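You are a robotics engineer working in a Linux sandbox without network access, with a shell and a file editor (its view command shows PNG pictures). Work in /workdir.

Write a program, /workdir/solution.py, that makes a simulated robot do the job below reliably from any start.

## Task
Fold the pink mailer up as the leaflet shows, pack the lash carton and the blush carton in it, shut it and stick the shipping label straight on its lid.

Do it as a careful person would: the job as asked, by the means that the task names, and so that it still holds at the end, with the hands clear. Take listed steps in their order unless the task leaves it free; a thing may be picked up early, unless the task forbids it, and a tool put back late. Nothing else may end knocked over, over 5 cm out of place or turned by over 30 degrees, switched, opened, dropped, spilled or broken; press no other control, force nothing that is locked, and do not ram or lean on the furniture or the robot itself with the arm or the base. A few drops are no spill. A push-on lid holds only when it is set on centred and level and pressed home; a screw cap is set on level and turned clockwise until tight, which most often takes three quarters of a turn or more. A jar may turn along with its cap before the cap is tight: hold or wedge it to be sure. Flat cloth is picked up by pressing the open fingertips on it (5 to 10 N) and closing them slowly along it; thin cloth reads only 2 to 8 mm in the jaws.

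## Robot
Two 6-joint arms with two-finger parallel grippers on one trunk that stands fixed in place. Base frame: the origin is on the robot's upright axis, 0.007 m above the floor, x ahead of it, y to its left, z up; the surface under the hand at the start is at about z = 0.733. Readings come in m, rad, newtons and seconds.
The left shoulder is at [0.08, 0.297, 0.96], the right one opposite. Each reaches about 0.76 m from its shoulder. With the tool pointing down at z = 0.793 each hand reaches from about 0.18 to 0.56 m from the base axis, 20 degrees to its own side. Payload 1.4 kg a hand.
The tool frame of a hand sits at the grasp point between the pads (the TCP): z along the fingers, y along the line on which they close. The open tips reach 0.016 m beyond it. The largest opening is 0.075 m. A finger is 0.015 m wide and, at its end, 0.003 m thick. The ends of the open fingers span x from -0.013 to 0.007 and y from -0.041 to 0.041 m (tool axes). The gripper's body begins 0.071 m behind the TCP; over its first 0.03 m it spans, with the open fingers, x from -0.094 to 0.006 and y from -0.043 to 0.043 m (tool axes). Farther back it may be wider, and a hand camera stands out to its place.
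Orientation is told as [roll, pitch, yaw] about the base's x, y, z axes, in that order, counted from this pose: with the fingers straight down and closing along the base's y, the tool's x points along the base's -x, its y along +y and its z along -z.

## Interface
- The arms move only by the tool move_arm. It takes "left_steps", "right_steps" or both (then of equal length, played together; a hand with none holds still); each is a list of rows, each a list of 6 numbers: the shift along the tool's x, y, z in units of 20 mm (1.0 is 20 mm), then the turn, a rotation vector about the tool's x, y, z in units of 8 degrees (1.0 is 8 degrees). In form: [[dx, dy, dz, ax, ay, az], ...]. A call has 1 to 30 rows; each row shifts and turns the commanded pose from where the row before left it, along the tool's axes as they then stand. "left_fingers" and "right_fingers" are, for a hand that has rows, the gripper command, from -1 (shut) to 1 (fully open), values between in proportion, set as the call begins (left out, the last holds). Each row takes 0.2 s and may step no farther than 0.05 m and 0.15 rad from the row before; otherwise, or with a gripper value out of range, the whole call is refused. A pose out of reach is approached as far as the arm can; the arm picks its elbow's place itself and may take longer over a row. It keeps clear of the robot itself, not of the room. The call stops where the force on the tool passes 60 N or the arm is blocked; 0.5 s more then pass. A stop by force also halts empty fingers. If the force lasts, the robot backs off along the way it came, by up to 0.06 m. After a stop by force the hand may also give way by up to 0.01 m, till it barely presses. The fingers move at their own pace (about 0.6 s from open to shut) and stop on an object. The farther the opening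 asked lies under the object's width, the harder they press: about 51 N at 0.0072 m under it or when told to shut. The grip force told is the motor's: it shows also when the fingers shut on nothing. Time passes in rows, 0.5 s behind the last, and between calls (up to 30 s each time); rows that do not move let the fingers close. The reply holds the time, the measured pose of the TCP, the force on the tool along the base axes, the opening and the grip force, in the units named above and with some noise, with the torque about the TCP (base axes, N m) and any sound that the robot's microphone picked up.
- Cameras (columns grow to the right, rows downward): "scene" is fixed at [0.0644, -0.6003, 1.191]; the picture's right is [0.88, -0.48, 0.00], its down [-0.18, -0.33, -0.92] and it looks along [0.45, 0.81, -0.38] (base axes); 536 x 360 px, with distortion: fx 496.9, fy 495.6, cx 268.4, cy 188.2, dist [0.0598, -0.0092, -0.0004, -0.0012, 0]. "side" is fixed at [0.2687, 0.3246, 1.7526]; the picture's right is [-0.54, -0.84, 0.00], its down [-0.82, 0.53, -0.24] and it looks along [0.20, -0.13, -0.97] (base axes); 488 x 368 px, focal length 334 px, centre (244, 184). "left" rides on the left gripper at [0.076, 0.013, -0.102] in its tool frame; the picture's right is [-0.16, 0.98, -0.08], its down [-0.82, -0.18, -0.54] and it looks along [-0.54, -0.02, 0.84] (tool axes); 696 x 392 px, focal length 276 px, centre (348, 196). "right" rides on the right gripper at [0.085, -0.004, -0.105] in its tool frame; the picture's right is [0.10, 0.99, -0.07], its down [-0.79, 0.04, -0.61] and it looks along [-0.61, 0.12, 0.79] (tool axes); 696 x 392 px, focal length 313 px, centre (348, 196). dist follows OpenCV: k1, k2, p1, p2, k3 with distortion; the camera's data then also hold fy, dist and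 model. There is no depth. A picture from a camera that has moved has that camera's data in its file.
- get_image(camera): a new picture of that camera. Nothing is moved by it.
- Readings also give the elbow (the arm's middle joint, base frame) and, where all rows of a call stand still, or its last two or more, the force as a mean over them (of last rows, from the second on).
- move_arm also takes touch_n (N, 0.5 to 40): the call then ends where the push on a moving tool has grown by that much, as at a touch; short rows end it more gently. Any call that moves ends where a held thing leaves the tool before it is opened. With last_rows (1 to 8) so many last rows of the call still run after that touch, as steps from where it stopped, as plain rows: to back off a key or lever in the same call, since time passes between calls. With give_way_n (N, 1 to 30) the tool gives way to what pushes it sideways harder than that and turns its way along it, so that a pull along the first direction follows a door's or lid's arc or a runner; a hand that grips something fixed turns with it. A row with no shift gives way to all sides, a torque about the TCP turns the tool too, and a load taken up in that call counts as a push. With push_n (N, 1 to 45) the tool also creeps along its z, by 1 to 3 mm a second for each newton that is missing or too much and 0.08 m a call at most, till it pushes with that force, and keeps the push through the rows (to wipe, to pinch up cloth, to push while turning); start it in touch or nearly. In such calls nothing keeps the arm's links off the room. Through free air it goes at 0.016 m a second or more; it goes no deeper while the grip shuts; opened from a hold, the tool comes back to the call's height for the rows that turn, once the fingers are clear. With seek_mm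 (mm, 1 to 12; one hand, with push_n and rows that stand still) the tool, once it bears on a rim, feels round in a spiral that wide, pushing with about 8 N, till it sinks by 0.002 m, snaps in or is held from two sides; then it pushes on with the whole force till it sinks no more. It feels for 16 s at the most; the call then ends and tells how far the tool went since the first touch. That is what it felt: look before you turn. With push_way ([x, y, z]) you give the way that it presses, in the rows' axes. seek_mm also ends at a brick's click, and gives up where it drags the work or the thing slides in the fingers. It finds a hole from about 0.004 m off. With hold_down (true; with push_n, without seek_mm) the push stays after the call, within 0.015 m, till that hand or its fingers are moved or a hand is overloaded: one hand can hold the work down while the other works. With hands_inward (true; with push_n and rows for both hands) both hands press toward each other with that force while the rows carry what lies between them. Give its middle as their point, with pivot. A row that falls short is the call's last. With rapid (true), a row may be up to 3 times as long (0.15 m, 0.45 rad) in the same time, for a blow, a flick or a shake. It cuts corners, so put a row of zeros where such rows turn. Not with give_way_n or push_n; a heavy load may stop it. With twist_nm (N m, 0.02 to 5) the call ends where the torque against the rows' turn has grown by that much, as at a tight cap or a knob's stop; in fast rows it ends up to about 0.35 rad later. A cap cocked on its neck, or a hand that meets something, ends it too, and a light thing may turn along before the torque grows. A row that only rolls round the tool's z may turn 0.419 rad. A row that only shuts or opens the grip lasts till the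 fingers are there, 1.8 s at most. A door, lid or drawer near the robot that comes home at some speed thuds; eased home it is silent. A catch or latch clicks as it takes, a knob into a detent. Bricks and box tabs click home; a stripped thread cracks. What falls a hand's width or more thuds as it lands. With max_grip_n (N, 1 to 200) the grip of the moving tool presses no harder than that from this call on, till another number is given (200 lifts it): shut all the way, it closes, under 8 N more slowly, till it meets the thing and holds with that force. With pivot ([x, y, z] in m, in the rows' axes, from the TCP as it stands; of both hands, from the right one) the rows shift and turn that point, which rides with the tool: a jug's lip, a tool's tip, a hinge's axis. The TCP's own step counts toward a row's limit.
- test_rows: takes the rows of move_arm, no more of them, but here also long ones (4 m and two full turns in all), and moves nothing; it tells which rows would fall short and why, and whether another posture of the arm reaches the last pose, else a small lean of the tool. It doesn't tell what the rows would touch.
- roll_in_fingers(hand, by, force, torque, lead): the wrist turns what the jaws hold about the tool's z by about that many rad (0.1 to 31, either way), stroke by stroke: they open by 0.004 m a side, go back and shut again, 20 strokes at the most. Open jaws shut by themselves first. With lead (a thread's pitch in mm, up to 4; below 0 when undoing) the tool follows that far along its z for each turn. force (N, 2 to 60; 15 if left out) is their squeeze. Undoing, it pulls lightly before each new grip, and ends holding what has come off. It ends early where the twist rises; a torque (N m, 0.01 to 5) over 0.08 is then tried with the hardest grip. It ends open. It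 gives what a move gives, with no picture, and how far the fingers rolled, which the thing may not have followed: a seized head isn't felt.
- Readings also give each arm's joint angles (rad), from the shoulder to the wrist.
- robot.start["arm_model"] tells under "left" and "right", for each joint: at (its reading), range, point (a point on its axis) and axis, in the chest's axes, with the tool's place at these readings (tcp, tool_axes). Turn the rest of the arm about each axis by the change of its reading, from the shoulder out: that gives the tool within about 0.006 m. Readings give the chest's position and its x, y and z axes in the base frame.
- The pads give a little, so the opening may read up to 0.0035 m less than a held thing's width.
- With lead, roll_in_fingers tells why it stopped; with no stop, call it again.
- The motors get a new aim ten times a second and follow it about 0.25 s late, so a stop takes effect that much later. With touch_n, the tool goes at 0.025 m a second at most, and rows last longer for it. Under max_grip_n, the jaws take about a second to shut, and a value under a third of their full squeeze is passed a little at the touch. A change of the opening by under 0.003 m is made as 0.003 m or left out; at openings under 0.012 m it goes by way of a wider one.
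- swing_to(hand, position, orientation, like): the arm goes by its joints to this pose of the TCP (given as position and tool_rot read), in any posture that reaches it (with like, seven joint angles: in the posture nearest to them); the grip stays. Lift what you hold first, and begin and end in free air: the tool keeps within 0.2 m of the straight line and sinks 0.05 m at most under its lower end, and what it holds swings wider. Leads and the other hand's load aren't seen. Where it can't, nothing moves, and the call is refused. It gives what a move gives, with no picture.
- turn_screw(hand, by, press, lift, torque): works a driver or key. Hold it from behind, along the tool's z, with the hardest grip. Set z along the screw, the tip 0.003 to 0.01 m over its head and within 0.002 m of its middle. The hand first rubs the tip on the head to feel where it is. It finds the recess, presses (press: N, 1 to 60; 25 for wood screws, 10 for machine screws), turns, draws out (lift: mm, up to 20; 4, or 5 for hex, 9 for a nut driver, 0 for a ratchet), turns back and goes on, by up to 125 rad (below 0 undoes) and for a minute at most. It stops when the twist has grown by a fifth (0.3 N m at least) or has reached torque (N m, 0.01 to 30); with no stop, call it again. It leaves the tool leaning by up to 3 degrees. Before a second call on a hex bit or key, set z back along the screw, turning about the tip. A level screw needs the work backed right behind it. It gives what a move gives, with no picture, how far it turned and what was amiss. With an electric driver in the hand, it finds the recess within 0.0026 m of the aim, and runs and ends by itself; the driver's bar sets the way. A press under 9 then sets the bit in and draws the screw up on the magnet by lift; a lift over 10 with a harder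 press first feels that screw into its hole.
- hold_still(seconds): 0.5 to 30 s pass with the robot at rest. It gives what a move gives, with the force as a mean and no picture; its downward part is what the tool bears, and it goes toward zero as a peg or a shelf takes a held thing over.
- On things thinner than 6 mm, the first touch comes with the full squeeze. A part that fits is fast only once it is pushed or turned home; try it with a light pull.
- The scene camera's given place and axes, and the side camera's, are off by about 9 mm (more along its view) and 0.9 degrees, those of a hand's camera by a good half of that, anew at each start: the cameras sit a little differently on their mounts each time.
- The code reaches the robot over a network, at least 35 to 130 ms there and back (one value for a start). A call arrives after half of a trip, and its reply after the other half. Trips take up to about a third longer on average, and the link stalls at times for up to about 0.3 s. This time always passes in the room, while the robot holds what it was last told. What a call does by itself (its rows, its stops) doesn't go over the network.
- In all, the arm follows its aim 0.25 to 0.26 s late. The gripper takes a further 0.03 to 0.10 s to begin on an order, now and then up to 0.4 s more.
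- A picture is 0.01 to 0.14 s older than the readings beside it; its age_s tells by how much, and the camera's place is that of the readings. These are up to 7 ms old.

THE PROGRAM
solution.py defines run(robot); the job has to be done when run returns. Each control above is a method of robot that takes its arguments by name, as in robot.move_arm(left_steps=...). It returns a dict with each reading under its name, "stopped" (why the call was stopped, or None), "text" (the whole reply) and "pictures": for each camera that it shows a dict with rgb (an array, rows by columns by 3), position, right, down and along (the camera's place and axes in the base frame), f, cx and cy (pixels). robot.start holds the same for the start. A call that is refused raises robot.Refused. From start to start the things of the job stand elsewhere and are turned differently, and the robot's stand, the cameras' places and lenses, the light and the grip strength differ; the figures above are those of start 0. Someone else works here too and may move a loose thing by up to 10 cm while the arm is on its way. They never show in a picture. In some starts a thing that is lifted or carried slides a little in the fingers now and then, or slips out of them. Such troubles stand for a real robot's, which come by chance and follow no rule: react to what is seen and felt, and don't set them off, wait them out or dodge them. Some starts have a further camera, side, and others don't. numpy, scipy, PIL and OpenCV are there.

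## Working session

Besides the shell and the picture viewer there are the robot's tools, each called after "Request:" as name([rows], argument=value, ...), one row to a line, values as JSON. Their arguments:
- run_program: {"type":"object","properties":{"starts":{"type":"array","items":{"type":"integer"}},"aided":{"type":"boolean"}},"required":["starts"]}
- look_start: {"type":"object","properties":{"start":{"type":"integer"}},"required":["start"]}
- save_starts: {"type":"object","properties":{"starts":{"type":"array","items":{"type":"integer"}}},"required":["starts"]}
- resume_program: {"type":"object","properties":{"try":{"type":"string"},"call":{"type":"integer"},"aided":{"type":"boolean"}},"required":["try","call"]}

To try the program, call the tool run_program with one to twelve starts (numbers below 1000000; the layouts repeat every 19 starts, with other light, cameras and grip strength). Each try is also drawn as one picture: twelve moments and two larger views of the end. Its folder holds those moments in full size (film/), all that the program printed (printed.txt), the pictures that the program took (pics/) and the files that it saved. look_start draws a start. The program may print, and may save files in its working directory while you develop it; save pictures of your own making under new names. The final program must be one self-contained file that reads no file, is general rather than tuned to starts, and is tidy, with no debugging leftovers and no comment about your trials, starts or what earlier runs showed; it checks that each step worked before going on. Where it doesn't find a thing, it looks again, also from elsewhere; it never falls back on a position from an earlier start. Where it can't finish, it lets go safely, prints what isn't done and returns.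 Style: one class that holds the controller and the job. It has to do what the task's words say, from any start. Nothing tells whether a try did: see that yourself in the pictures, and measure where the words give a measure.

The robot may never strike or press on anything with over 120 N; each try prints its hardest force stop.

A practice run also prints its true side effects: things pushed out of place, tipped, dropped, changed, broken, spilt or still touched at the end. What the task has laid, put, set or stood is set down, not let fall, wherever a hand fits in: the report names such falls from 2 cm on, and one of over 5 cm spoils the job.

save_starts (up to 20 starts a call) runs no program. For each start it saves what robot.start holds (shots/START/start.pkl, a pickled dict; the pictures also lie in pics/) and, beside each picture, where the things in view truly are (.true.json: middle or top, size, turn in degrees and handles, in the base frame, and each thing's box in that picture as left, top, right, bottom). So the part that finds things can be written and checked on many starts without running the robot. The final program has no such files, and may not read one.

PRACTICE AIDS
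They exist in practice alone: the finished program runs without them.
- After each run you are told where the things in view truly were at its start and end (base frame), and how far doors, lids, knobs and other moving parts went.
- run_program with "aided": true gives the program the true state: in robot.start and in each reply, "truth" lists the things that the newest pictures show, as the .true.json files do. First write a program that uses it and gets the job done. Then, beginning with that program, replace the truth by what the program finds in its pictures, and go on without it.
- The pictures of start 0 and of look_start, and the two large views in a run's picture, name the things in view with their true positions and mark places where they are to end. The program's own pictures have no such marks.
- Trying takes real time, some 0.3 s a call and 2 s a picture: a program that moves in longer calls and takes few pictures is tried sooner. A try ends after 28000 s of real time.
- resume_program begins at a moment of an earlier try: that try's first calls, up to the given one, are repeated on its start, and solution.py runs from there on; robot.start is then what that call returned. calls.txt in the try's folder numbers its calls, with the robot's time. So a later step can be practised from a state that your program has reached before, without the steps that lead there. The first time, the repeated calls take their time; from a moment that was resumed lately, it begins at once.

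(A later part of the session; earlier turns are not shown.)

```bash
cd /workdir
python3 - <<'E'
import re
p='src/a_head.py'; s=open(p).read()
s=s.replace('''ROUNDS = ((270, 400, 195, 0, 8, 20), (370, 480, 190, 0, -20, 50), (400, 380, 200, 0, -25, 0))
''','''
# Poses for looking round the table, given in the same way.
ROUNDS = ((400, 380, 200, 0, -25, 0), (270, 400, 195, 0, 8, 20), (420, 200, 200, 0, -30, -20),
          (370, 440, 190, 0, -20, 50), (300, 200, 195, 0, 0, -20))

# The label, how high it lies on its feeder, and how high a carton is.
LABEL = np.array([(30, -42.5, 0), (30, 42.5, 0), (-30, 42.5, 0), (-30, -42.5, 0)])
FEEDER_HEIGHT = 75
CARTON_HEIGHT = 17.5
''')
s=s.replace('''def log_pink(rgb):''','''def on_plane(view, pixels, height):
    """Where the rays through pixels of an undistorted view meet a level plane (x, y)."""
    rays = np.c_[(pixels + 0.5 - [view["cx"], view["cy"]]) / view["f"], np.ones(len(pixels))] @ view["eye"][:3, :3].T
    return view["eye"][:2, 3] + rays[:, :2] * (height - view["eye"][2, 3]) / np.minimum(rays[:, 2:], -0.05)


def match_shape(image, inner, outer=None):
    """Finds a polygon in a top view that is high inside it and low around it: x, y, yaw and the mean contrast."""
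    best = (-np.inf,)
    for yaw in np.arange(0, 360, 4) * DEG:
        inside, around = (cv2.fillPoly(np.zeros((141, 141), np.float32), [np.int32(
            (np.array(corners)[:, :2] @ turn(2, yaw)[:2, :2].T / 5 + 70)[:, ::-1] * 16)], 1, shift=4)
            for corners in (inner, inner if outer is None else outer))
        around = cv2.dilate(around, np.ones((9, 9), np.uint8))
        score = cv2.filter2D(np.float32(image), -1, inside - 0.5 * around * (1 - inside), borderType=cv2.BORDER_CONSTANT)
        best = max(best, (score.max() / inside.sum(), *np.unravel_index(score.argmax(), score.shape), yaw))
    contrast, row, col, yaw = best
    return 5 * row, 5 * col - 800, yaw, contrast


def log_colour(rgb):
    return np.log(cv2.GaussianBlur(rgb.astype(np.float32), (0, 0), 0.7) + 12)


def log_pink(rgb):''')
s=s.replace("return np.log(cv2.GaussianBlur(rgb.astype(np.float32), (0, 0), 0.7) + 12) @ np.float32([1, -2, 1])","return log_colour(rgb) @ np.float32([1, -2, 1])")
s=s.replace("        self.heard = []\n","        self.heard = []\n        self.colours = {}\n")
open(p,'w').write(s)
p='src/c_calib.py'; s=open(p).read()
a=s.index("        best = (-np.inf, None, None)"); b=s.index("    def trace_blank")
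s=s[:a]+"        x, y, yaw, contrast = match_shape(pink, OUTLINE)\n        return level_pose(x, y, self.table, yaw), contrast\n\n"+s[b:]
s=s.replace("def trace_blank(self, view, blank, reaches=(30, 18, 10, 6, 4, 3)):","def trace_blank(self, view, blank, reaches=(30, 18, 10, 6, 4, 3), leeway=30):").replace("x / 30]","x / leeway]")
open(p,'w').write(s)
E
cat > src/c_see.py <<'E'
    # ---------------------------------------------------------------- the table and the loose things

    def learn_colours(self, views):
        """Notes how the table and the flat blank look to the camera that took these views."""
        points, ways = along_edges(np.c_[OUTLINE, np.zeros(len(OUTLINE))], 8)
        found = {12: [], -12: []}
        for view in views:
            for out in found:
                pixels, depth = project(view, carry(self.box, points + out * np.cross(ways, (0, 0, 1))))
                colours = sample(log_colour(view["rgb"]), pixels[None])[0]
                found[out] += list(colours[in_view(view, pixels, depth) & (colours.max(1) > 4.6)])
        self.colours[views[0]["name"]] = [np.median(c - np.mean(c, 1)[:, None], 0) + np.median(c) for c in found.values()]

    def hues(self, view):
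        """How much redder, bluer and brighter than the table each pixel is, in logs."""
        red, green, blue = np.moveaxis(log_colour(view["rgb"]) - self.colours[view["name"]][0], 2, 0)
        return red - green, blue - green, green

    def align_camera(self, view):
        """Corrects a fixed camera's pose on the flat blank; a camera that doesn't see it well is left unused."""
        blank, contrast = self.spot_blank(view)
        if np.linalg.norm(carry(blank, (0, 250, 0)) - carry(self.box, (0, 250, 0))) > 80:
            blank = self.box
        traced = self.trace_blank(view, blank, (10, 6, 4, 3), 5)
        if traced:
            view["eye"] = self.fixed_eye[view["name"]] = self.box @ traced[0]
            self.learn_colours([view])

    def mosaic(self, views, images, height, darkest=70):
        """The mean of images, one for each view, laid out at a height over the table; and how many views saw each place."""
        total, count = 0, 0
        for view, image in zip(views, images):
            layers, seen = self.top_view(view, np.dstack([image, view["rgb"].max(2)]).astype(np.float32), self.table + height)
            seen &= layers[..., -1] > darkest
            total, count = total + layers[..., :-1] * seen[..., None], count + seen
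        return np.float32(total / np.maximum(count, 1)[..., None]), count

    def find_table(self, views):
        """Finds the table's near left corner; the frame there has x along the left edge and y to the left."""
        colour, count = self.mosaic(views, (np.dstack(self.hues(view)) * [3, 3, 1] for view in views), 0)
        colour[count == 0] = np.nan

        def steps(yaw, places, axis):
            """The typical change of colour across each line of a turned grid."""
            x, y = np.tensordot(turn(2, yaw)[:2, :2], places, 1)
            values = np.moveaxis(sample(colour, np.dstack([y + 800, x]) / 5), axis, 0)
            return np.linalg.norm(np.median(np.nan_to_num(values[3:] - values[:-3]), 1), axis=1)

        near = {yaw: steps(yaw, np.mgrid[80:420:5, -450:450:10], 0) for yaw in np.arange(-35, 36) * DEG}
        yaw = max(near, key=lambda key: near[key].max())
        ahead = 90 + 5 * near[yaw].argmax()
        left = steps(yaw, np.mgrid[ahead + 20:ahead + 400:10, 250:900:5], 1)
        self.corner = level_pose(0, 0, self.table, yaw) @ pose((ahead, 255 + 5 * left.argmax() if left.max() > 0.12 else 800, 0))

    def table_margin(self, points):
        """How far the outermost of the points lies inside the table's near and left edges."""
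        return (carry(invert(self.corner), points)[..., :2] * [1, -1]).min()

    def carton_pixels(self, view, name):
        """The pixels of a carton's own colour, and those of the yellow stripe that both cartons have."""
        red, blue, _ = self.hues(view)
        own = (blue > 0.45) & (red > 0.12) & (blue - red > 0.17) if name == "lash" else (red > 0.25) & (blue < -0.2)
        return own & (view["rgb"].max(2) > 45), (blue < -0.3) & (red > -0.05)

    def spot_carton(self, views, name):
        """Roughly where a carton lies on the table, or None."""
        votes, count = self.mosaic(views, (self.carton_pixels(view, name)[0] for view in views), 12)
        votes = cv2.blur(votes[..., 0] * np.minimum(count, 4) ** 0.25, (9, 9))[:165, 100:]
        row, col = np.unravel_index(votes.argmax(), votes.shape)
        return pose((5 * row, 5 * col - 300, self.table)) if votes.max() > 0.3 else None

    def measure_carton(self, view, name, about):
        """A carton's frame (x along it, on its underside) and size, if a hand's view shows it whole near a frame."""
        own, stripe = self.carton_pixels(view, name)
        whole = cv2.morphologyEx(np.uint8(own | stripe), cv2.MORPH_CLOSE, np.ones((7, 7), np.uint8))
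        whole = cv2.morphologyEx(whole, cv2.MORPH_OPEN, np.ones((3, 3), np.uint8))
        labels, count = ndimage.label(whole)
        sizes = np.bincount(labels[own], minlength=count + 1)[1:]
        for index in np.argsort(-sizes)[:(sizes > 150).sum()]:
            hull = cv2.convexHull(np.argwhere(labels == index + 1)[:, ::-1].astype(np.float32))[:, 0]
            area, footprint = cv2.intersectConvexConvex(
                *(np.float32(on_plane(view, hull, about[2, 3] + z)) for z in (0, CARTON_HEIGHT)))
            if area > 1000 and in_view(view, hull, np.inf, 1).all():
                (x, y), size, angle = cv2.minAreaRect(footprint)
                usual = (96, 45) if name == "lash" else (52, 52)
                frame = level_pose(x, y, about[2, 3], (angle + 90 * (size[1] > size[0])) * DEG)
                size = np.sort(size)[::-1]
                if np.abs(size / usual - 1).max() < 0.2 and np.linalg.norm((frame - about)[:2, 3]) < 160:
                    return frame, size
        return None

    def spot_label(self, views):
        """Roughly where the label lies on its dark feeder, with y toward the feeder's back, or None."""
        light, count = self.mosaic(views, (self.hues(view)[2].clip(-1, 0.1) for view in views), FEEDER_HEIGHT, -1)
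        light = (light[..., 0] + 0.2) * (count > 0)
        x, y, yaw, contrast = match_shape(light[:160, :180], LABEL * 0.9, [(-35, 5), (35, 5), (35, 65), (-35, 65)])
        return level_pose(x, y, self.table + FEEDER_HEIGHT, yaw), contrast

E
./b.sh 1; cat > t42.py <<'E'
from lib import *
import glob,time
def tp(j,v,n):
    t=v['T'][n]; return j.gauge@level_pose(*np.array(t['centre'])*1e3,t['yaw']*DEG)
for run in sorted(glob.glob('runs/086_*')):
    j,V,L=replay(run); j.colours={}; t0=time.time()
    H={h:[v for v in V if v['name']==h] for h in SIDE}
    S={h:H[h][:-4]+[H[h][-3]] for h in SIDE}
    for h in SIDE: j.learn_colours(S[h])
    s=run[-3:]
    for c in j.fixed_eye:
        v=[v for v in V if v['name']==c][-1]; e=v['eye']; j.align_camera(v); d=invert(e)@v['eye']; s+=f' {c}{c in j.colours}{d[:3,3].round()}{to_rotvec(d[:3,:3])/DEG}'
    j.find_table(S['left']+S['right']); print(s,'corner',j.corner[:2,3].round(),round(yaw_of(j.corner)/DEG),round(time.time()-t0,1))
    for n,v in zip(('lash','blush'),H['left'][-2:]):
        a=j.spot_carton(S['left'],n); s=f'   {n} rough {(a-tp(j,S["left"][-1],n+" carton"))[:2,3] if a is not None else None}'
        for w in H['left']:
            m=j.measure_carton(w,n,a)
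            if m: d=invert(tp(j,w,n+' carton'))@m[0]; s+=f' | {d[:2,3].round()} {wrap(yaw_of(d),np.pi/2)/DEG:.0f} {(m[1]-np.array(w["T"][n+" carton"]["size"][:2])*1e3).round()}'.replace('.','').replace('  ',' ').replace('-0','0')
            else: s+=' | -'
        print(s)
E
python3 t42.py
```

```text
101 sceneTrue[27.  3.  8.][ 0.1 -1.1  0.1] sideTrue[2. 6. 6.][-0.2 -0.5 -1.1] corner [322. 217.] -11 1.2
   lash rough [ 20.5 -12.2] | - | - | [ 1 -1] 1 [-4 -2] | [0 2] 1 [-1 -3] | [ 1 -2] 1 [-3 0] | [1 2] 1 [-2 -2] | [1 0] 1 [-3 -2] | [14 -6] 1 [-9 -2] | - | - | [2 0] 1 [-6 0] | -
   blush rough [-16.8   7.3] | - | - | [ 1 -2] 0 [-2 -2] | [-1 2] 0 [ 0 0] | [-1 -1] 0 [-1 -1] | [0 -1] 0 [-1 -2] | - | [ 20 -19] -1 [-3 -5] | - | [ 12 -12] 1 [-5 -5] | [ 3 -1] -1 [-4 -4] | [10 0] 1 [-2 -3]
103 sceneTrue[26.  2. 18.][-0.  -0.8 -0.3] sideTrue[-5. -7. -3.][-0.2 -0.4 -1.5] corner [197. 513.] 14 1.1
   lash rough [25.3  2.5] | [2 1] 0 [-2 -4] | [0 2] 0 [-3 0] | - | [0 0] 0 [-3 0] | [1 2] 0 [-1 0] | - | - | [-2 5] 0 [-3 -1] | - | - | [-6 -5] -1 [-4 0] | [ 1 0] 0 [-1 -3]
   blush rough [-1.8  0.3] | - | - | [ 1 -1] 0 [1 1] | [0 -1] 0 [2 2] | [1 0] 0 [2 0] | [-1 -1] -1 [1 1] | [ 1 0] 0 [1 0] | - | - | [0 1] -1 [0 0] | [0 0] -1 [ 0 0] | [ 0 0] -1 [1 1]
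107 sceneTrue[ 8. -2. -6.][ 0.3 -0.6  1.4] sideTrue[-2. -9. -0.][ 0.1  0.  -0. ] corner [463. 549.] -15 1.1
   lash rough [-15.3 -20.1] | [1 3] 0 [-6 -3] | - | - | - | - | - | - | - | - | [ 1 -6] 0 [-5 -6] | [ 1 -3] 0 [-4 -1] | [ 1 0] 0 [-2 -2]
   blush rough [-12.2   3.8] | [1 2] 0 [0 -8] | - | - | - | [0 1] -1 [0 0] | [-1 2] 0 [1 0] | - | - | - | [-7 5] -1 [-1 -2] | - | [-1 0] -1 [1 0]
112 sceneTrue[ -1.   0. -16.][ 0.2 -1.3 -1.1] sideTrue[-10.  -7.   4.][ 0.3  0.6 -1. ] corner [404. 635.] -11 1.1
   lash rough [-29.5   8.1] | - | - | - | [-2 1] 0 [-3 0] | [ 0 -1] 0 [-4 -1] | [0 4] 0 [-7 -8] | - | - | - | [1 4] -2 [-9 -6] | [-1 1] 0 [-5 -1] | [-3 -2] 2 [-6 -5]
   blush rough [-8.8 -8.3] | [-1 3] 0 [-1 -2] | [ 1 -1] 0 [-1 -1] | - | - | - | [2 1] 0 [-1 -3] | - | [0 -4] -2 [-3 -3] | - | [0 0] -1 [-2 -3] | - | [-2 0] -1 [ 1 -1]
113 sceneTrue[ 18. -10.  19.][-0.3 -1.  -0.3] sideTrue[  6. -12.  14.][-0.  -0.4 -0.8] corner [397. 494.] -10 1.4
   lash rough [20.3 17.1] | - | - | - | [-1 -2] 0 [ 0 0] | [0 -3] 0 [-1 -2] | [-1 0] 0 [-2 -1] | [ 2 -1] 0 [-5 -2] | - | - | [0 -3] -2 [ 0 -2] | [ 0 -3] 0 [0 -3] | - | [-3 1] 1 [-2 -2] | [-1 -1] 0 [-3 -5] | - | - | - | [-2 -1] 0 [-2 0] | -
   blush rough [-5.4  8.6] | [ 1 0] 0 [-1 -2] | - | - | - | - | [-3 2] 1 [-1 -1] | - | - | - | - | [2 1] 1 [ 0 -1] | [1 3] 0 [ 0 0] | [-3 0] 0 [-1 -2] | - | - | - | [-3 3] 0 [-1 -2] | [0 1] 0 [0 -1] | [-3 2] 1 [0 0]
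t96 sceneTrue[ 15.   3. -13.][-0.3 -1.2  0.1] sideTrue[ 17. -13.  10.][-0.5 -0.4 -1.4] corner [257. 559.] 4 1.1
   lash rough [  8.2 -20.2] | [1 2] 1 [ 0 -1] | [0 1] 1 [-1 -2] | [1 1] 0 [-1 -5] | - | [0 2] 0 [-2 0] | - | [ 0 0] 1 [ 1 0] | [-8 -1] 0 [-5 -4] | - | - | - | -
   blush rough [-9.7 -2.8] | [-1 -2] 0 [-1 -1] | - | - | - | - | [-3 3] 0 [-2 -2] | - | - | [6 2] 0 [ 0 -3] | [4 0] 1 [ 1 -2] | - | [ 0 -2] 0 [0 -1]
t97 sceneTrue[ 2.  2. 31.][-0.7  0.8  0.6] sideTrue[-14.  -8.   4.][0.1 0.2 0.3] corner [385. 634.] -12 1.1
   lash rough [-17.6   8.9] | - | - | - | - | - | - | - | - | [ 3 -1] 0 [-4 -1] | [0 0] -2 [-4 -1] | [ 2 -2] 0 [-3 1] | -
   blush rough [ 1.5 -1.2] | [-1 0] 0 [1 0] | [0 0] 0 [2 1] | - | [-1 -2] -1 [ 1 0] | - | - | - | - | - | - | [ 1 -1] 0 [ 1 0] | [-1 -1] 0 [1 0]
t98 sceneFalse[0. 0. 0.][0. 0. 0.] sideTrue[-7. -6. -0.][-0.2  0.2  0.6] corner [213. 540.] 9 1.1
   lash rough [-18.8  10.7] | [2 2] 0 [-3 -3] | [1 1] 0 [-4 1] | - | [ 1 -1] 0 [-1 -1] | [0 0] 0 [-1 -1] | - | [1 0] 0 [-2 -1] | [0 1] 0 [-3 1] | - | - | [ 1 -2] 0 [-3 1] | -
   blush rough [-1.8  2. ] | - | - | - | - | [0 2] 1 [-1 -2] | - | - | - | [-1 5] 0 [-2 -2] | [-1 -2] 0 [-2 -2] | [-3 0] 1 [-5 -7] | -
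```

```bash
cd /workdir && python3 - <<'E'
p='src/a_head.py'; s=open(p).read()
s=s.rstrip()+'''


def follow_edges(views, place, choose, size, reaches):
    """Fits a model to where the views' images fall off across its edges.

    place gives the edges' points for size numbers, each in units of its own doubt; choose gives for them and a view
    the outward normals and which points show. reaches tell, round by round, how far to search, in mm.
    Returns the numbers, and for each point in how many views it fitted and in how many it should have.
    """
    numbers = np.zeros(size)
    for reach in reaches:
        points, matches = place(numbers), []
        for view in views:
            pixels, depth = project(view, points)
            normals, shown = choose(view, numbers)
            shown = shown & in_view(view, pixels, depth)
            span = int(np.clip(reach * view["f"] / np.median(depth[shown] if shown.any() else 500), 2, 40))
            offset, height = strongest_step(view["image"], view["usable"], pixels, normals, span)
            found = shown & (height > 0.3)
            shown &= sample(np.float32(view["usable"]), pixels[None])[0] > 0.5
            matches.append((view, found, shown, (pixels + offset[:, None] * normals)[found], normals[found] / max(0.7, span / 5)))

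        def misfits(x):
            moved = place(x)
            return [((project(view, moved[found])[0] - targets) * across).sum(1) for view, found, _, targets, across in matches]

        numbers = least_squares(lambda x: np.concatenate(misfits(x) + [x / 2] * 8), numbers, loss="cauchy", max_nfev=8).x
    fitted = np.zeros(len(points))
    for (_, found, *_), misfit in zip(matches, misfits(numbers)):
        fitted[found] += np.abs(misfit) < 3
    return numbers, fitted, sum(shown | found for _, found, shown, *_ in matches)


'''
open(p,'w').write(s)
p='src/c_see.py'; s=open(p).read()
s=s.replace("colour[count == 0] = np.nan","colour[(count == 0) | (colour[..., 0] > 0.3)] = np.nan")
a=s.index("    def spot_label")
s=s[:a]+'''    def trace_label(self, views, frame, reaches=(12, 6, 3), hidden=-12):
        """Fits the label's frame, within its plane, to its edges beyond y = hidden; None if they aren't there."""
        points, ways = along_edges(LABEL, 3)
        for view in views:
            view.update(image=np.minimum(3 * self.hues(view)[2], 1.5), usable=self.unhidden[view["name"]])

        def moved(x):
            return frame @ level_pose(10 * x[0], 10 * x[1], 0, 0.2 * x[2])

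        def choose(view, x):
            here, ahead = (project(view, carry(moved(x), p))[0] for p in (points, points + ways))
            return unit(ahead - here)[:, ::-1] * [-1, 1], points[:, 1] > hidden

        x, fitted, shown = follow_edges(views, lambda x: carry(moved(x), points * (1 + x[3] / 100)), choose, 4, reaches)
        return moved(x) if fitted.sum() > max(30, 0.7 * shown.sum()) else None

    def spot_label(self, view):
        """The frame of the label on its dark feeder, with y toward the feeder's back, if a hand's view shows it."""
        light = (self.hues(view)[2].clip(-1, 0.1) + 0.2) * self.unhidden[view["name"]]
        light, seen = self.top_view(view, np.float32(light), self.table + FEEDER_HEIGHT)
        x, y, yaw, contrast = match_shape((light * seen)[:150, :160], LABEL * 0.9, [(-35, 5), (35, 5), (35, 65), (-35, 65)])
        return self.trace_label([view], level_pose(x, y, self.table + FEEDER_HEIGHT, yaw)) if contrast > 0.5 else None

'''
open(p,'w').write(s)
p='src/c_calib.py'; s=open(p).read()
s=s.replace("        ends, pixels = [], []\n","        self.unhidden[hand] = ndimage.binary_erosion(light > 95, iterations=3, border_value=1)\n        ends, pixels = [], []\n")
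open(p,'w').write(s)
p='src/b_core.py'; s=open(p).read()
s=s.replace("        self.heard = []\n","        self.heard = []\n        self.colours, self.unhidden = {}, {}\n")
open(p,'w').write(s)
E
./b.sh 1; cat > t43.py <<'E'
from lib import *
import glob,time,mont
def tp(j,v,n):
    t=v['T'][n]; return j.gauge@level_pose(*np.array(t['centre'])*1e3,t['yaw']*DEG)
ims=[]
for run in sorted(glob.glob('runs/086_*')):
    j,V,L=replay(run); j.colours={}; j.unhidden={}; t0=time.time()
    H={h:[v for v in V if v['name']==h] for h in SIDE}
    S={h:H[h][:-4]+[H[h][-3]] for h in SIDE}
    for h in SIDE: j.learn_colours(S[h]); j.finger_ends(h,S[h][:7]); ims.append(np.uint8(np.dstack([j.unhidden[h]*255]*3)))
    j.find_table(S['left']+S['right']); s=f'{run[-3:]} {j.corner[:2,3].round()}'
    for w in H['right'][-12:]:
        m=j.spot_label(w)
        if m is not None: d=invert(tp(j,w,'shipping label'))@m; s+=f' | {d[:2,3].round()} {yaw_of(d)/DEG:.0f}'.replace('.','').replace('  ',' ').replace('-0','0')
        else: s+=' | -'
    print(s,round(time.time()-t0,1))
mont.mont('v/a.png',8,200,ims)
E
python3 t43.py
```

```text
101 [375. 487.] | - | - | - | - | - | - | - | [ 2 0] 1 | - | - | [ 2 0] 0 | [2 1] 1 2.9
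103 [197. 513.] | [12 15] 90 | - | - | - | - | [-2 -1] -1 | - | - | [ -1 -13] 1 | [-1 -9] 1 | [ -9 -10] 0 | [ 0 -5] 1 3.0
107 [463. 549.] | [ 0 -2] -180 | - | - | - | - | - | - | [-11 -13] -89 | [3 4] 0 | [-2 3] 0 | [1 3] 0 | [1 4] 0 2.8
112 [404. 635.] | [-2 -2] -179 | [ 0 -1] -180 | - | - | - | [0 -3] 180 | - | - | [-11 12] -90 | - | [0 1] 0 | [-1 1] 0 2.9
113 [397. 494.] | - | - | - | - | - | - | - | [ 13 -15] 88 | [-1 -1] 0 | [-2 0] 0 | [2 1] -1 | [ 0 -1] -1 3.2
t96 [257. 559.] | - | - | - | - | - | - | - | [ 2 -6] 1 | [ 4 -6] 0 | [ 0 -2] 0 | [ 3 -2] 0 | [ 1 -3] 0 2.9
t97 [385. 634.] | [-2 1] 0 | - | - | - | - | [-3 -3] -180 | - | - | - | [ 2 -1] 0 | [0 0] 0 | [2 0] -1 2.9
t98 [213. 540.] | - | - | - | - | - | - | - | - | [ 7 -2] 0 | [ 3 -1] 0 | [ 3 0] 0 | [ 3 0] 0 2.9
```

View /workdir/v/a.png

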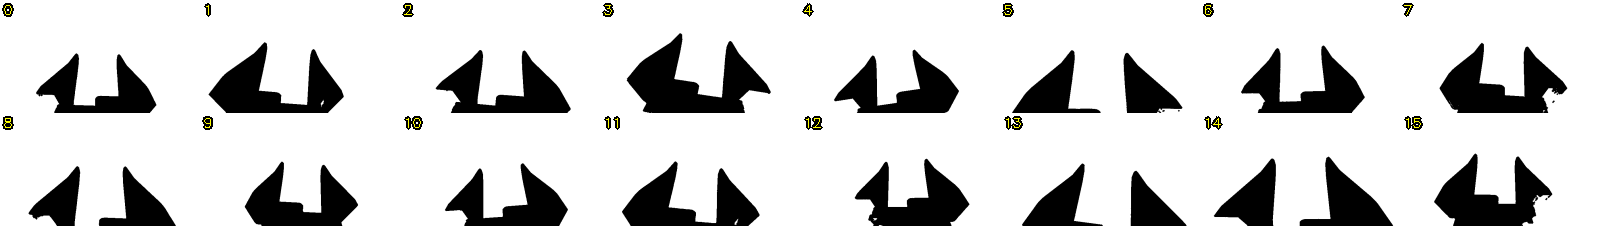

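```bash
cd /workdir && python3 mont.py v/a.png 4 450 $(ls runs/079_start9/pics/*{right,left}.png | sort | tail -7) $(ls runs/080_start9/pics/*{right,left}.png | sort | tail -5); cat runs/079_start9/out.txt runs/080_start9/out.txt | sed -E 's/ (bw|fw|l[a-z]+|r[a-z]+|tf|l)=[0-9]+//g' | cut -c1-150
```

```text
resumed /workdir/runs/078_start9/state_206_shut.pkl
[208 371.8] start box[ 0 -0 0] -0
     label [200.  136.3  75.4] yaw -30 {'size': [0.06, 0.085, 0.0], 'tilt': 0, 'foot_top_z': [0.813, 0.815]} []
[216 380.4] before r[171 87 76] F[-0 -1 0] w25.6 box[ 0 -0 0] -0
     label [200.  136.3  75.4] yaw -30 {'size': [0.06, 0.085, 0.0], 'tilt': 0, 'foot_top_z': [0.813, 0.815]} []
[222 384.4] in r[185 111 75] F[-0 0 0] w25.6 box[ 0 -0 0] -0
     label [200.  136.3  75.4] yaw -30 {'size': [0.06, 0.085, 0.0], 'tilt': 0, 'foot_top_z': [0.813, 0.815]} []
[225 385.8] grip r[185 111 82] F[-0 -1 1] w0.1 box[ 0 -0 0] -0
     label [199.9 137.3  81.4] yaw -30 {'size': [0.06, 0.085, 0.0], 'tilt': 0, 'foot_top_z': [0.814, 0.826]} []
[228 387.8] up r[186 101 138] F[-0 2 -2] w0.1 box[ 0 -0 0] -0
     label [200.9 123.3 121.4] yaw -30 {'size': [0.06, 0.085, 0.0], 'tilt': 31, 'foot_top_z': [0.838, 0.882]} []
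[235 393.6] over r[ -1 -28 136] F[ 1 -1 2] w0.1 box[ 0 -0 0] 0
     label [  1.1  -0.9 117.4] yaw 1 {'size': [0.06, 0.085, 0.0], 'tilt': 31, 'foot_top_z': [0.835, 0.878]} []
== state 235 over
resumed /workdir/runs/079_start9/state_235_over.pkl
[240 398.9] above r[ 1 -23 101] F[-0 -1 1] w0.1
     label [ 3.6  6.3 85.4] yaw 1 {'size': [0.06, 0.085, 0.0], 'tilt': 25, 'foot_top_z': [0.807, 0.841]} []
[242 400.0] touch r[ 1 -25 91] F[1 0 1] w0.1
     label [ 3.6  6.3 79.4] yaw 1 {'size': [0.06, 0.085, 0.0], 'tilt': 19, 'foot_top_z': [0.805, 0.832]} []
[244 401.5] down r[ 0 -29 71] F[ 1 -0 3] w0.1
     label [ 2.7  4.2 68.4] yaw 1 {'size': [0.06, 0.085, 0.0], 'tilt': 3, 'foot_top_z': [0.802, 0.812]} []
[247 403.9] press l[ 1 12 71] F[-1 -1 12] w0.0 r[ 0 -29 71] F[ 1 0 -0] w0.1 box[ 0 -2 0] -0
     label [ 2.7  4.2 68.4] yaw 1 {'size': [0.06, 0.085, 0.0], 'tilt': 2, 'foot_top_z': [0.802, 0.812]} []
== state 247 pressed
[249 405.2] open r[ 0 -28 75] F[-0 1 -0] w14.1 box[ 0 -2 0] -0
     label [ 2.8  3.2 67.4] yaw 1 {'size': [0.06, 0.085, 0.0], 'tilt': 2, 'foot_top_z': [0.802, 0.81]} []
[252 406.8] out r[ -2 -52 76] F[-1 2 -1] w14.1 box[ 0 -2 0] -0
     label [ 2.8  3.2 64.4] yaw 1 {'size': [0.06, 0.085, 0.0], 'tilt': 2, 'foot_top_z': [0.801, 0.805]} []
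   ! 254 408.0 ["right hand out of reach, approached as far as the arm can: row 2 (row 2: the arm would meet the robot's body; short by 0.012 m and 0.
send:433 <move:407 <experiment:1030 RuntimeError('a move fell short (out of reach)')
```

View /workdir/v/a.png

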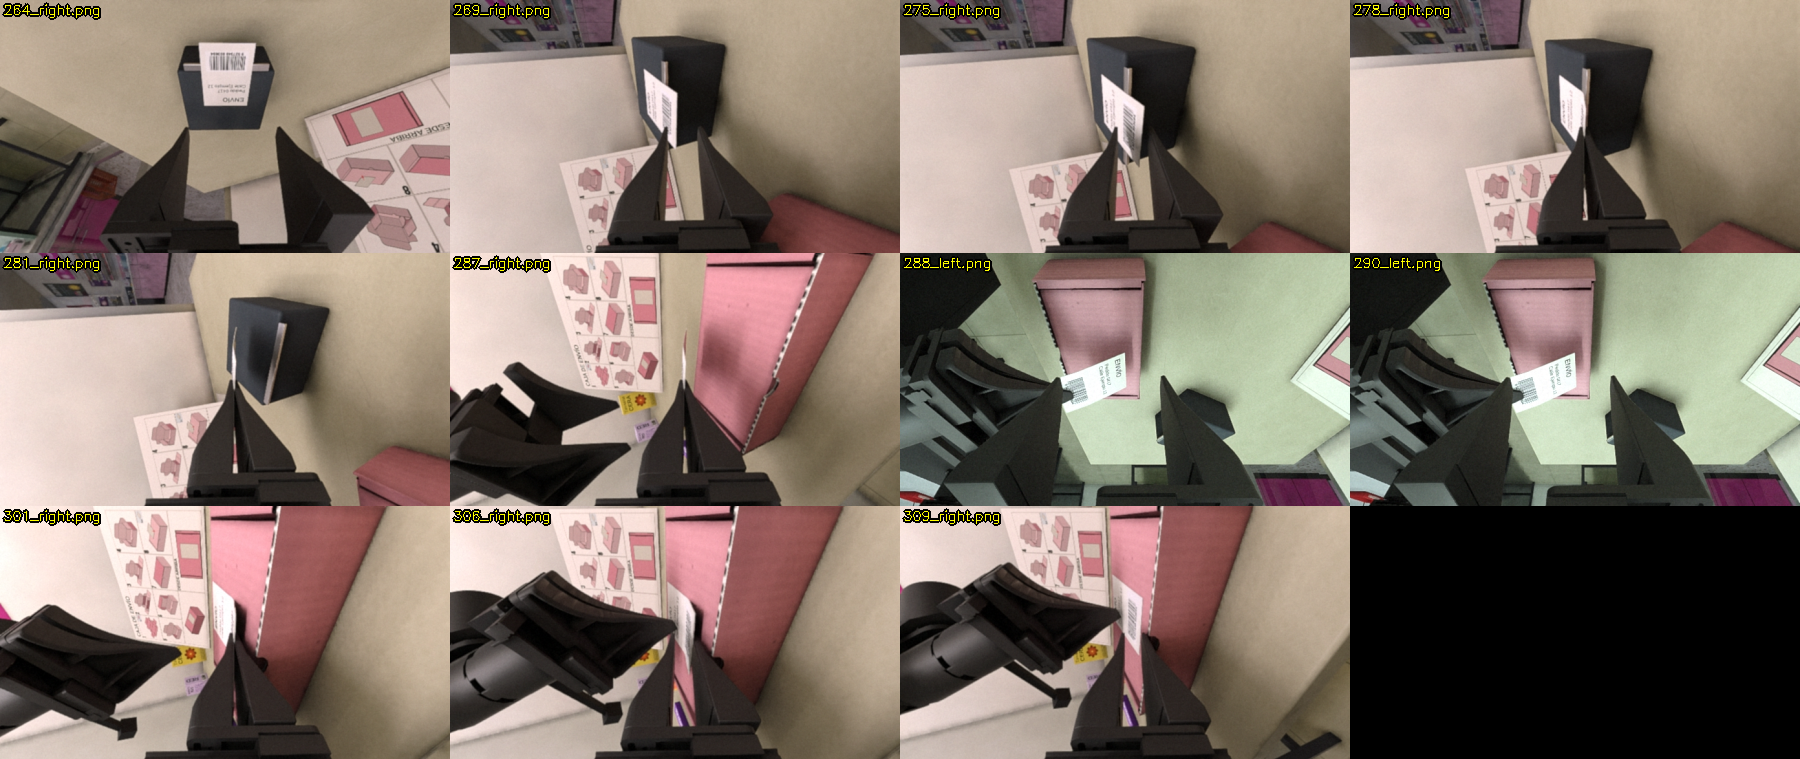

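```bash
cd /workdir && sed -n '/^class/,$p' rep.py | cut -c1-260
```

```text
class Rep:
    class Refused(Exception): pass
    def __init__(s,n=9,mu=.9,muf=.5,jf=1.5,mut=.32,muc=.45,crease=1.,seed=0,err=0.,x=None,y=None,yaw=None,**k):
        T=s.T=layout(int(n)); m=T['pink mailer']; s.z=z=m['foot_top_z'][0]; meshes=[]; s.verts=[]; s.rng=np.random.default_rng(int(seed))
        if x is not None: m['centre']=[x/1e3,y/1e3,0]; m['yaw']=yaw
        if k.get('clear'):
            for i,nm in enumerate(('lash carton','blush carton','label feeder')[:4-int(k['clear'])]): T[nm]['centre']=[*[(.38,.54),(.5,.54),(1.2,0)][i],T[nm]['centre'][2]]; i<2 and T[nm].update(yaw=0)
        def g(name,V,cls,extra=''):
            meshes.append(f'<mesh name="m{len(meshes)}" vertex="{v(np.array(V)/1e3)}"/>'); s.verts.append((f'{name}#{len(meshes)}',np.array(V,float)))
            if name[1]=='.': extra='contype="2" conaffinity="5"' if name[0]=='L' else 'contype="4" conaffinity="3"'
            return f'<geom name="{name}#{len(meshes)}" type="mesh" mesh="m{len(meshes)-1}" class="{cls}" {extra}/>'
        def panel(name,origin):
            par,way,cr,c=S.PANELS[name]; h=np.array([way[0]*cr,way[1]*cr,1.35]) if par else np.zeros(3)
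            head=f'<body name="{name}" pos="{v((h-origin)/1e3)}"><joint name="{name}" axis="{way[1]} {-way[0]} 0" range="-0.9 {2.95 if 'wing' in name or name=='tuck' else 2.65 if name in ('front',) or 'ear' in name else 2.443}" damping="0.004" armature="2e-5" 
            return head+''.join(g(name,P-h,'card') for P in parts(name))+''.join(panel(k,h) for k in S.PANELS if S.PANELS[k][0]==name)+'</body>'
        W=panel('floor',0); act=''; eq=''
        for h,sg in S.SIDE.items():
            H=h[0].upper()+'.'; p=np.array([60,300*sg,960.])
            for i in range(6):
                W+=f'<body pos="{v(p/1e3)}" gravcomp="1"><inertial pos="{v(S.LINKS[i]/2e3)}" mass="{[.2,1.4,1,.45,.4,.7][i]}" diaginertia=".001 .001 .001"/><joint name="{h}{i}" axis="{v(np.eye(3)[S.AXES[i]])}" armature="{[.03,.002][i>2]}" damping="{[6,6,5,1.5,
                act+=f'<position joint="{h}{i}" kp="{S.STIFFNESS[i]/1e3/(1+S.GIVE[i])}"/>'
            W+=f'<body name="{h}" pos="{v(p/1e3)}" xyaxes="-1 0 0 0 1 0">'+''.join(g(H+a,V,'arm') for a,V in ARM[6])
            for q in(-1,1):
                W+=f'<body name="{h}f{q}" gravcomp="1"><inertial pos="0 0 -.03" mass=".07" diaginertia="3e-5 3e-5 3e-5"/><joint name="{h}f{q}" type="slide" axis="0 {q} 0" range="0 .0375" damping="300" armature="1" solreflimit="0.004 1"/>'+''.join(g(H+['tip','f
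                act+=f'<position joint="{h}f{q}" kp="14000" forcerange="-51 51"/>'
            eq+=f'<equality><joint joint1="{h}f1" joint2="{h}f-1" solref="0.004 1"/></equality><contact><exclude body1="{h}f1" body2="{h}f-1"/></contact>'
            W+='</body>'*7; eq+='<equality>'+''.join(f'<weld name="{h}>{k}" body1="{h}" body2="{k}" active="false" solref="0.004 1" solimp="0.995 0.999 0.001" torquescale="0.05"/>' for k in S.PANELS)+'</equality>'
        for nm in('lash carton','blush carton','label feeder'):
            t=T[nm]; a=np.array(t['size'])*500
            W+=f'<body name="{nm}" pos="{v(t["centre"])}" euler="0 0 {t["yaw"]*D}">'+('<freejoint/>' if 'carton' in nm else '')+g(nm,box(-a[0],a[0],-a[1],a[1],-a[2],a[2]),'card','density="400"')+'</body>'
        X=f'''<mujoco><compiler angle="radian"/><option timestep="0.002" integrator="implicitfast" cone="elliptic" impratio="10" iterations="60" tolerance="1e-9"><flag multiccd="enable"/></option><default><geom solref="0.004 1" solimp="0.98 0.998 0.0005"/>
        <default class="card"><geom density="170" friction="{muc}"/></default><default class="arm"><geom mass="0" friction="{muf}" priority="2"/></default><default class="pad"><geom mass="0" friction="{mu} 0.03 0.01" condim="4" priority="3"/></default></defaul
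        <asset>{"".join(meshes)}</asset><worldbody><geom name="table#" type="plane" size="2 2 1" pos="0 0 {z}" friction="{mut}" priority="1"/>{W}</worldbody><actuator>{act}</actuator>{eq}</mujoco>'''
        s.m=m=mujoco.MjModel.from_xml_string(X); s.d=d=mujoco.MjData(m); s.names=[k for k in S.PANELS if k!='floor']
        s.j=np.array([m.joint(k).id for k in s.names]); s.q=m.jnt_qposadr[s.j]; s.peak=np.full(len(s.j),13*D); s.relax=np.zeros(len(s.j)); s.rest=np.zeros(len(s.j))
        s.My=crease*np.array([{'front':190,'back':190,'lid':174,'tuck':170,'ear':58,'outer':114,'top':107,'inner':107,'wing':80}[k.split()[-1]] for k in s.names])*.00172
        s.aim={h:S.pose((300,200*sg,z*1e3+200),S.DOWN) for h,sg in S.SIDE.items()}; s.grip={h:75. for h in S.SIDE}; s.cmd={}
        s.qa={h:m.joint(h+'0').qposadr[0] for h in S.SIDE}; s.touch={}; s.film=[]
        for i,h in enumerate(S.SIDE):
            s.cmd[h]=S.arm_joints(h,s.aim[h])[0]; d.qpos[s.qa[h]:][:8]=d.ctrl[8*i:8*i+8]=np.r_[s.cmd[h],.0375,.0375]
        s.gn=[m.geom(i).name.split('#')[0] for i in range(m.ngeom)]; s.play(.2); s.start=s.reply(); s.start['time']=0
        s.start['pictures']=pickle.load(open(f'/workdir/shots/{int(n)}/start.pkl','rb'))['pictures']
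    KEYS=('peak','relax','rest','aim','grip','cmd','neg'); neg=0
    def state(s): return pickle.dumps((s.d.qpos,s.d.ctrl,s.d.time,s.m.actuator_forcerange,s.m.eq_data,s.d.eq_active,[getattr(s,k) for k in s.KEYS]))
    def load(s,b):
        s.d.qpos[:],s.d.ctrl[:],s.d.time,s.m.actuator_forcerange[:],s.m.eq_data[:],s.d.eq_active[:],r=pickle.loads(b); s.__dict__.update(zip(s.KEYS,r)); s.play(.02)
    def play(s,t,to=None):
        m,d=s.m,s.d; n=int(round(t/.02)); a=dict(s.cmd); f=np.zeros(6)
        for k in range(n):
            for i,h in enumerate(S.SIDE):
                if to and h in to: s.cmd[h]=a[h]+(to[h]-a[h])*(k+1)/n
                d.ctrl[8*i:8*i+6]+=(s.cmd[h]-d.ctrl[8*i:8*i+6])*.2; d.ctrl[8*i+6:8*i+8]+=np.clip((s.grip[h] if s.grip[h]>.01 else -5)/2e3-d.ctrl[8*i+6],-.00125,.00125)
            q=d.qpos[s.q]; s.peak=np.maximum(s.peak,q); s.relax+=(q>s.peak-.1)*(q>1)*(1-s.relax)*.02/4
            s.neg=np.maximum(np.minimum(s.neg,(q+13*D)*.6),np.minimum(0,(q-16*D)*.6)); pk=np.maximum(s.peak,13*D-s.neg/.6); s.rest=(s.peak-13*D)*(.5+.09*s.relax)+s.neg; m.dof_frictionloss[m.jnt_dofadr[s.j]]=.085*s.My; m.dof_solimp[m.jnt_dofadr[s.j],:2]=.999; m
            for h in S.SIDE:
                a1,a2=s.names.index(h+' top'),s.names.index(h+' inner'); H=h[0].upper()
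                if q[a1]+q[a2]>172*D and min(q[:2])>83.5*D and max([0]+[v for k_,v in s.touch.items() if k_.startswith((H+'.fin',H+'.tip',H+'.sli')) and k_.endswith((h+' inner',h+' top'))])>13: s.relax[a1]=s.relax[a2]=9
            lk=s.relax>2; m.qpos_spring[s.q[lk]]=90*D; m.jnt_stiffness[s.j[lk]]=3; s.relax[lk]=9; m.jnt_stiffness[s.j[:2][lk[:2]]]=10
            mujoco.mj_step(m,d,10)
            if k%5==4 or k==0:
                pads={}
                for i in range(d.ncon):
                    a1,b1=sorted(s.gn[x] for x in d.contact.geom[i])
                    if a1[1]=='.':
                        mujoco.mj_contactForce(m,d,i,f); key=a1+'>'+b1; h='left' if a1[0]=='L' else 'right'
                        if a1[2:]=='pad' and b1 in S.PANELS and f[0]>1: pads.setdefault((h,b1),set()).add(max(d.contact.geom[i]))
                        if not(b1 in S.PANELS and d.eq_active[m.equality(f'{h}>{b1}').id]): s.touch[key]=max(s.touch.get(key,0),f[0])
                for h in S.SIDE:
                    for p in S.PANELS:
                        e=m.equality(f'{h}>{p}').id
                        if s.grip[h]>.01: d.eq_active[e]=0
                        elif len(pads.get((h,p),()))==2 and not d.eq_active[e] and d.actuator_force[8*(h=='right')+6]<-24 and d.qpos[s.qa[h]+6]<.0016:
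                            G=S.invert(s.frame(h))@s.frame(p); m.eq_data[e,:10]=np.r_[0,0,0,G[:3,3]/1e3,np.roll(S.Rotation.from_matrix(G[:3,:3]).as_quat(),1)]; d.eq_active[e]=1
    def frame(s,name): b=s.d.body(name); return S.pose(b.xpos*1e3,b.xmat.reshape(3,3))
    def reply(s,text=''):
        d=s.d; r=dict(stopped=None,text=text,time=round(d.time,1),pictures={})
        for i,h in enumerate(S.SIDE):
            q=d.qpos[s.qa[h]:][:8].copy(); q[:6]+=(d.ctrl[8*i:8*i+6]-q[:6])*S.GIVE/(1+S.GIVE); F=S.arm_frames(h,q[:6]); r[h+'_position']=F[6][:3,3]/1e3; r[h+'_tool_rot']=S.Rotation.from_matrix(F[6][:3,:3]@S.DOWN).as_euler('xyz')
            J=np.c_[S.joint_torques(F,F[6][:3,3],np.eye(3))/1e3,[f[:3,a] for f,a in zip(F,S.AXES)]]; w=-np.linalg.lstsq(J,d.actuator_force[8*i:8*i+6],rcond=1e-2)[0]
            r[h+'_wrist_force']=w[:3]; r[h+'_torque']=w[3:]; r[h+'_gripper_width']=max(0,q[6]+q[7]); r[h+'_finger_force']=-d.actuator_force[8*i+6]
        def thing(n,F,p=(0,0,0)): return dict(name=n,centre=S.carry(F,p)/1e3,yaw=S.yaw_of(F)/D,tilt=round(np.arccos(min(1,F[2,2]))/D),size=s.T[n]['size'])
        r['truth']=[thing('pink mailer',s.frame('floor'),(0,0,1.35))]+[thing(n,s.frame(n)) for n in('lash carton','blush carton','label feeder')]+[s.T['shipping label']]+[dict(name=S.TRUE_NAME[k],now=a/D) for k,a in zip(s.names,d.qpos[s.q])]
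        return r
    def move_arm(s,max_grip_n=None,**k):
        hs=[h for h in S.SIDE if h+'_steps' in k]
        for h in hs:
            if h+'_fingers' in k: s.grip[h]=(k[h+'_fingers']+1)*37.5
            if max_grip_n: i=8*(h=='right')+6; s.m.actuator_forcerange[i:i+2,0]=-min(25,max_grip_n); s.m.dof_damping[s.m.jnt_dofadr[s.m.actuator_trnid[i:i+2,0]]]=min(300,20*max_grip_n)
        for rows in zip(*[k[h+'_steps'] for h in hs]):
            for h,row in zip(hs,rows): s.aim[h]=s.aim[h]@S.nudge(np.array(row)*([20]*3+[8*D]*3))
            to={h:S.arm_joints(h,s.aim[h])[0] for h in hs}
            for h in hs:
                if S.body_gap(S.arm_frames(h,to[h]))<0: s.touch[h+' GUARD']=99
            g=S.ball_gap(*[S.arm_balls(S.arm_frames(h,to.get(h,s.cmd[h]))) for h in S.SIDE])
            if g<12: s.touch['GHOST']=max(s.touch.get('GHOST',0),12-g)
            s.play(.2,to)
        s.play(.5); return s.reply(s.sound())
    def sound(s):
        a=dict(zip(s.names,s.d.qpos[s.q]/D)); now={h for h in S.SIDE if a[h+' top']>79 and a[h+' top']+a[h+' inner']>176}; new=now-getattr(s,'home',now); s.home=now
        return 'heard: click, click' if new else ''
    def hold_still(s,seconds): s.play(seconds); return s.reply()
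    def get_image(s,camera): return dict(text="",truth=s.reply()["truth"],pictures={camera:s.start['pictures'][camera]})
    def snap(s,which='bl',zoom=1,at=(0,20,60),tag=''):
        P=[(S.carry(s.frame(int(s.m.geom(n).bodyid[0])),V),colour(n)) for n,V in s.verts if 'upper' not in n]; F=s.frame('floor')
        for w in which.split():
            im=views(P,S.level_pose(*F[:3,3],S.yaw_of(F)),w,zoom,at); cv2.putText(im,f'{s.d.time:.0f}s {w} {tag}',(4,16),0,.5,(0,0,0)); s.film.append(im)
def sheet(F,name,cols=3):
    F=F+[F[0]*0]*(-len(F)%cols if len(F)>cols else 0); cv2.imwrite(name,np.vstack([np.hstack(F[i:i+cols]) for i in range(0,len(F),cols)]))
def trial(tag=None,**o):
    rep=Rep(**o); R=S.Rec(rep); j=S.MailerJob(R); R.job=j; R.rep=rep; R.opt=o
    if tag: b,d=pickle.load(open(f'/workdir/st/{tag}.pkl','rb')); rep.load(b); j.__dict__.update(d); R.upd(rep.reply())
    else: j.box=S.true_box(R.T); j.table=j.box[2,3]; j.gauge=np.eye(4); tag='cal'
    if o.get('err'):
        for h in S.SIDE: j.errors[h][9:12]=rep.rng.normal(0,o['err'],3)
    try: S.experiment(j,tag)
    except Exception: print(' <'.join(f'{f.name}:{f.lineno}' for f in traceback.extract_tb(sys.exc_info()[2])[:0:-1]),repr(sys.exc_info()[1]))
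    return rep,j
if __name__=='__main__':
    o={a.split('=')[0]:float(a.split('=')[1]) for a in sys.argv[1:] if '=' in a}; t=time.time()
    rep,j=trial(*[a for a in sys.argv[1:] if '=' not in a],**o); print('took %.0f s'%(time.time()-t))
    if rep.film: sheet(rep.film,'/workdir/v/rep.png')
```

```bash
cd /workdir && cat > t44.py <<'E'
from lib import *
j,V,L=replay('runs/086_start101')
for name,k,r,st in L[22:34]:
    if 'left_position' in r: j.reading=r; j.__dict__.update(pickle.loads(st)); print(r['n'],j.tip('left')[:3,3],j.goal['left'][0][:3,3],r['left_wrist_force'])
# room corner line seen in views
A=[];B=[]
for v,px in ((V[-6],(263,770-632)),(V[-5],(912-480,835-632)),(V[-10],(100,415-270))):
    p=np.array([px])*696/480; ray=v['eye'][:3,:3]@np.r_[(p[0]-[v['cx'],v['cy']])/v['f'],1]; n=unit([-ray[1],ray[0]]); A.append(n); B.append(n@v['eye'][:2,3]); print(v['name'],v['eye'][:2,3],unit(ray[:2])*100)
c=np.linalg.lstsq(np.array(A),B,rcond=None)[0]; print(c,carry(invert(level_pose(375,487,0,-11*DEG)),[*c,0]))
E
python3 t44.py
```

```text
23 [270.5 401.7 932.5] [270.  400.  934.8] [-3.3, -2.4, -1.8]
26 [371.6 479.5 931.7] [370.  480.  929.8] [3.1, 1.4, 2.3]
31 [400.3 381.9 938.6] [400.  380.  939.8] [-0.5, -0.2, -0.4]
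left [266.1 389.2] [99.4 11. ]
right [ 264.8 -378.9] [67.6 73.7]
left [282.7 387.3] [98.9 15. ]
[1062.1  491. ] [673.8 135.    0. ]
```

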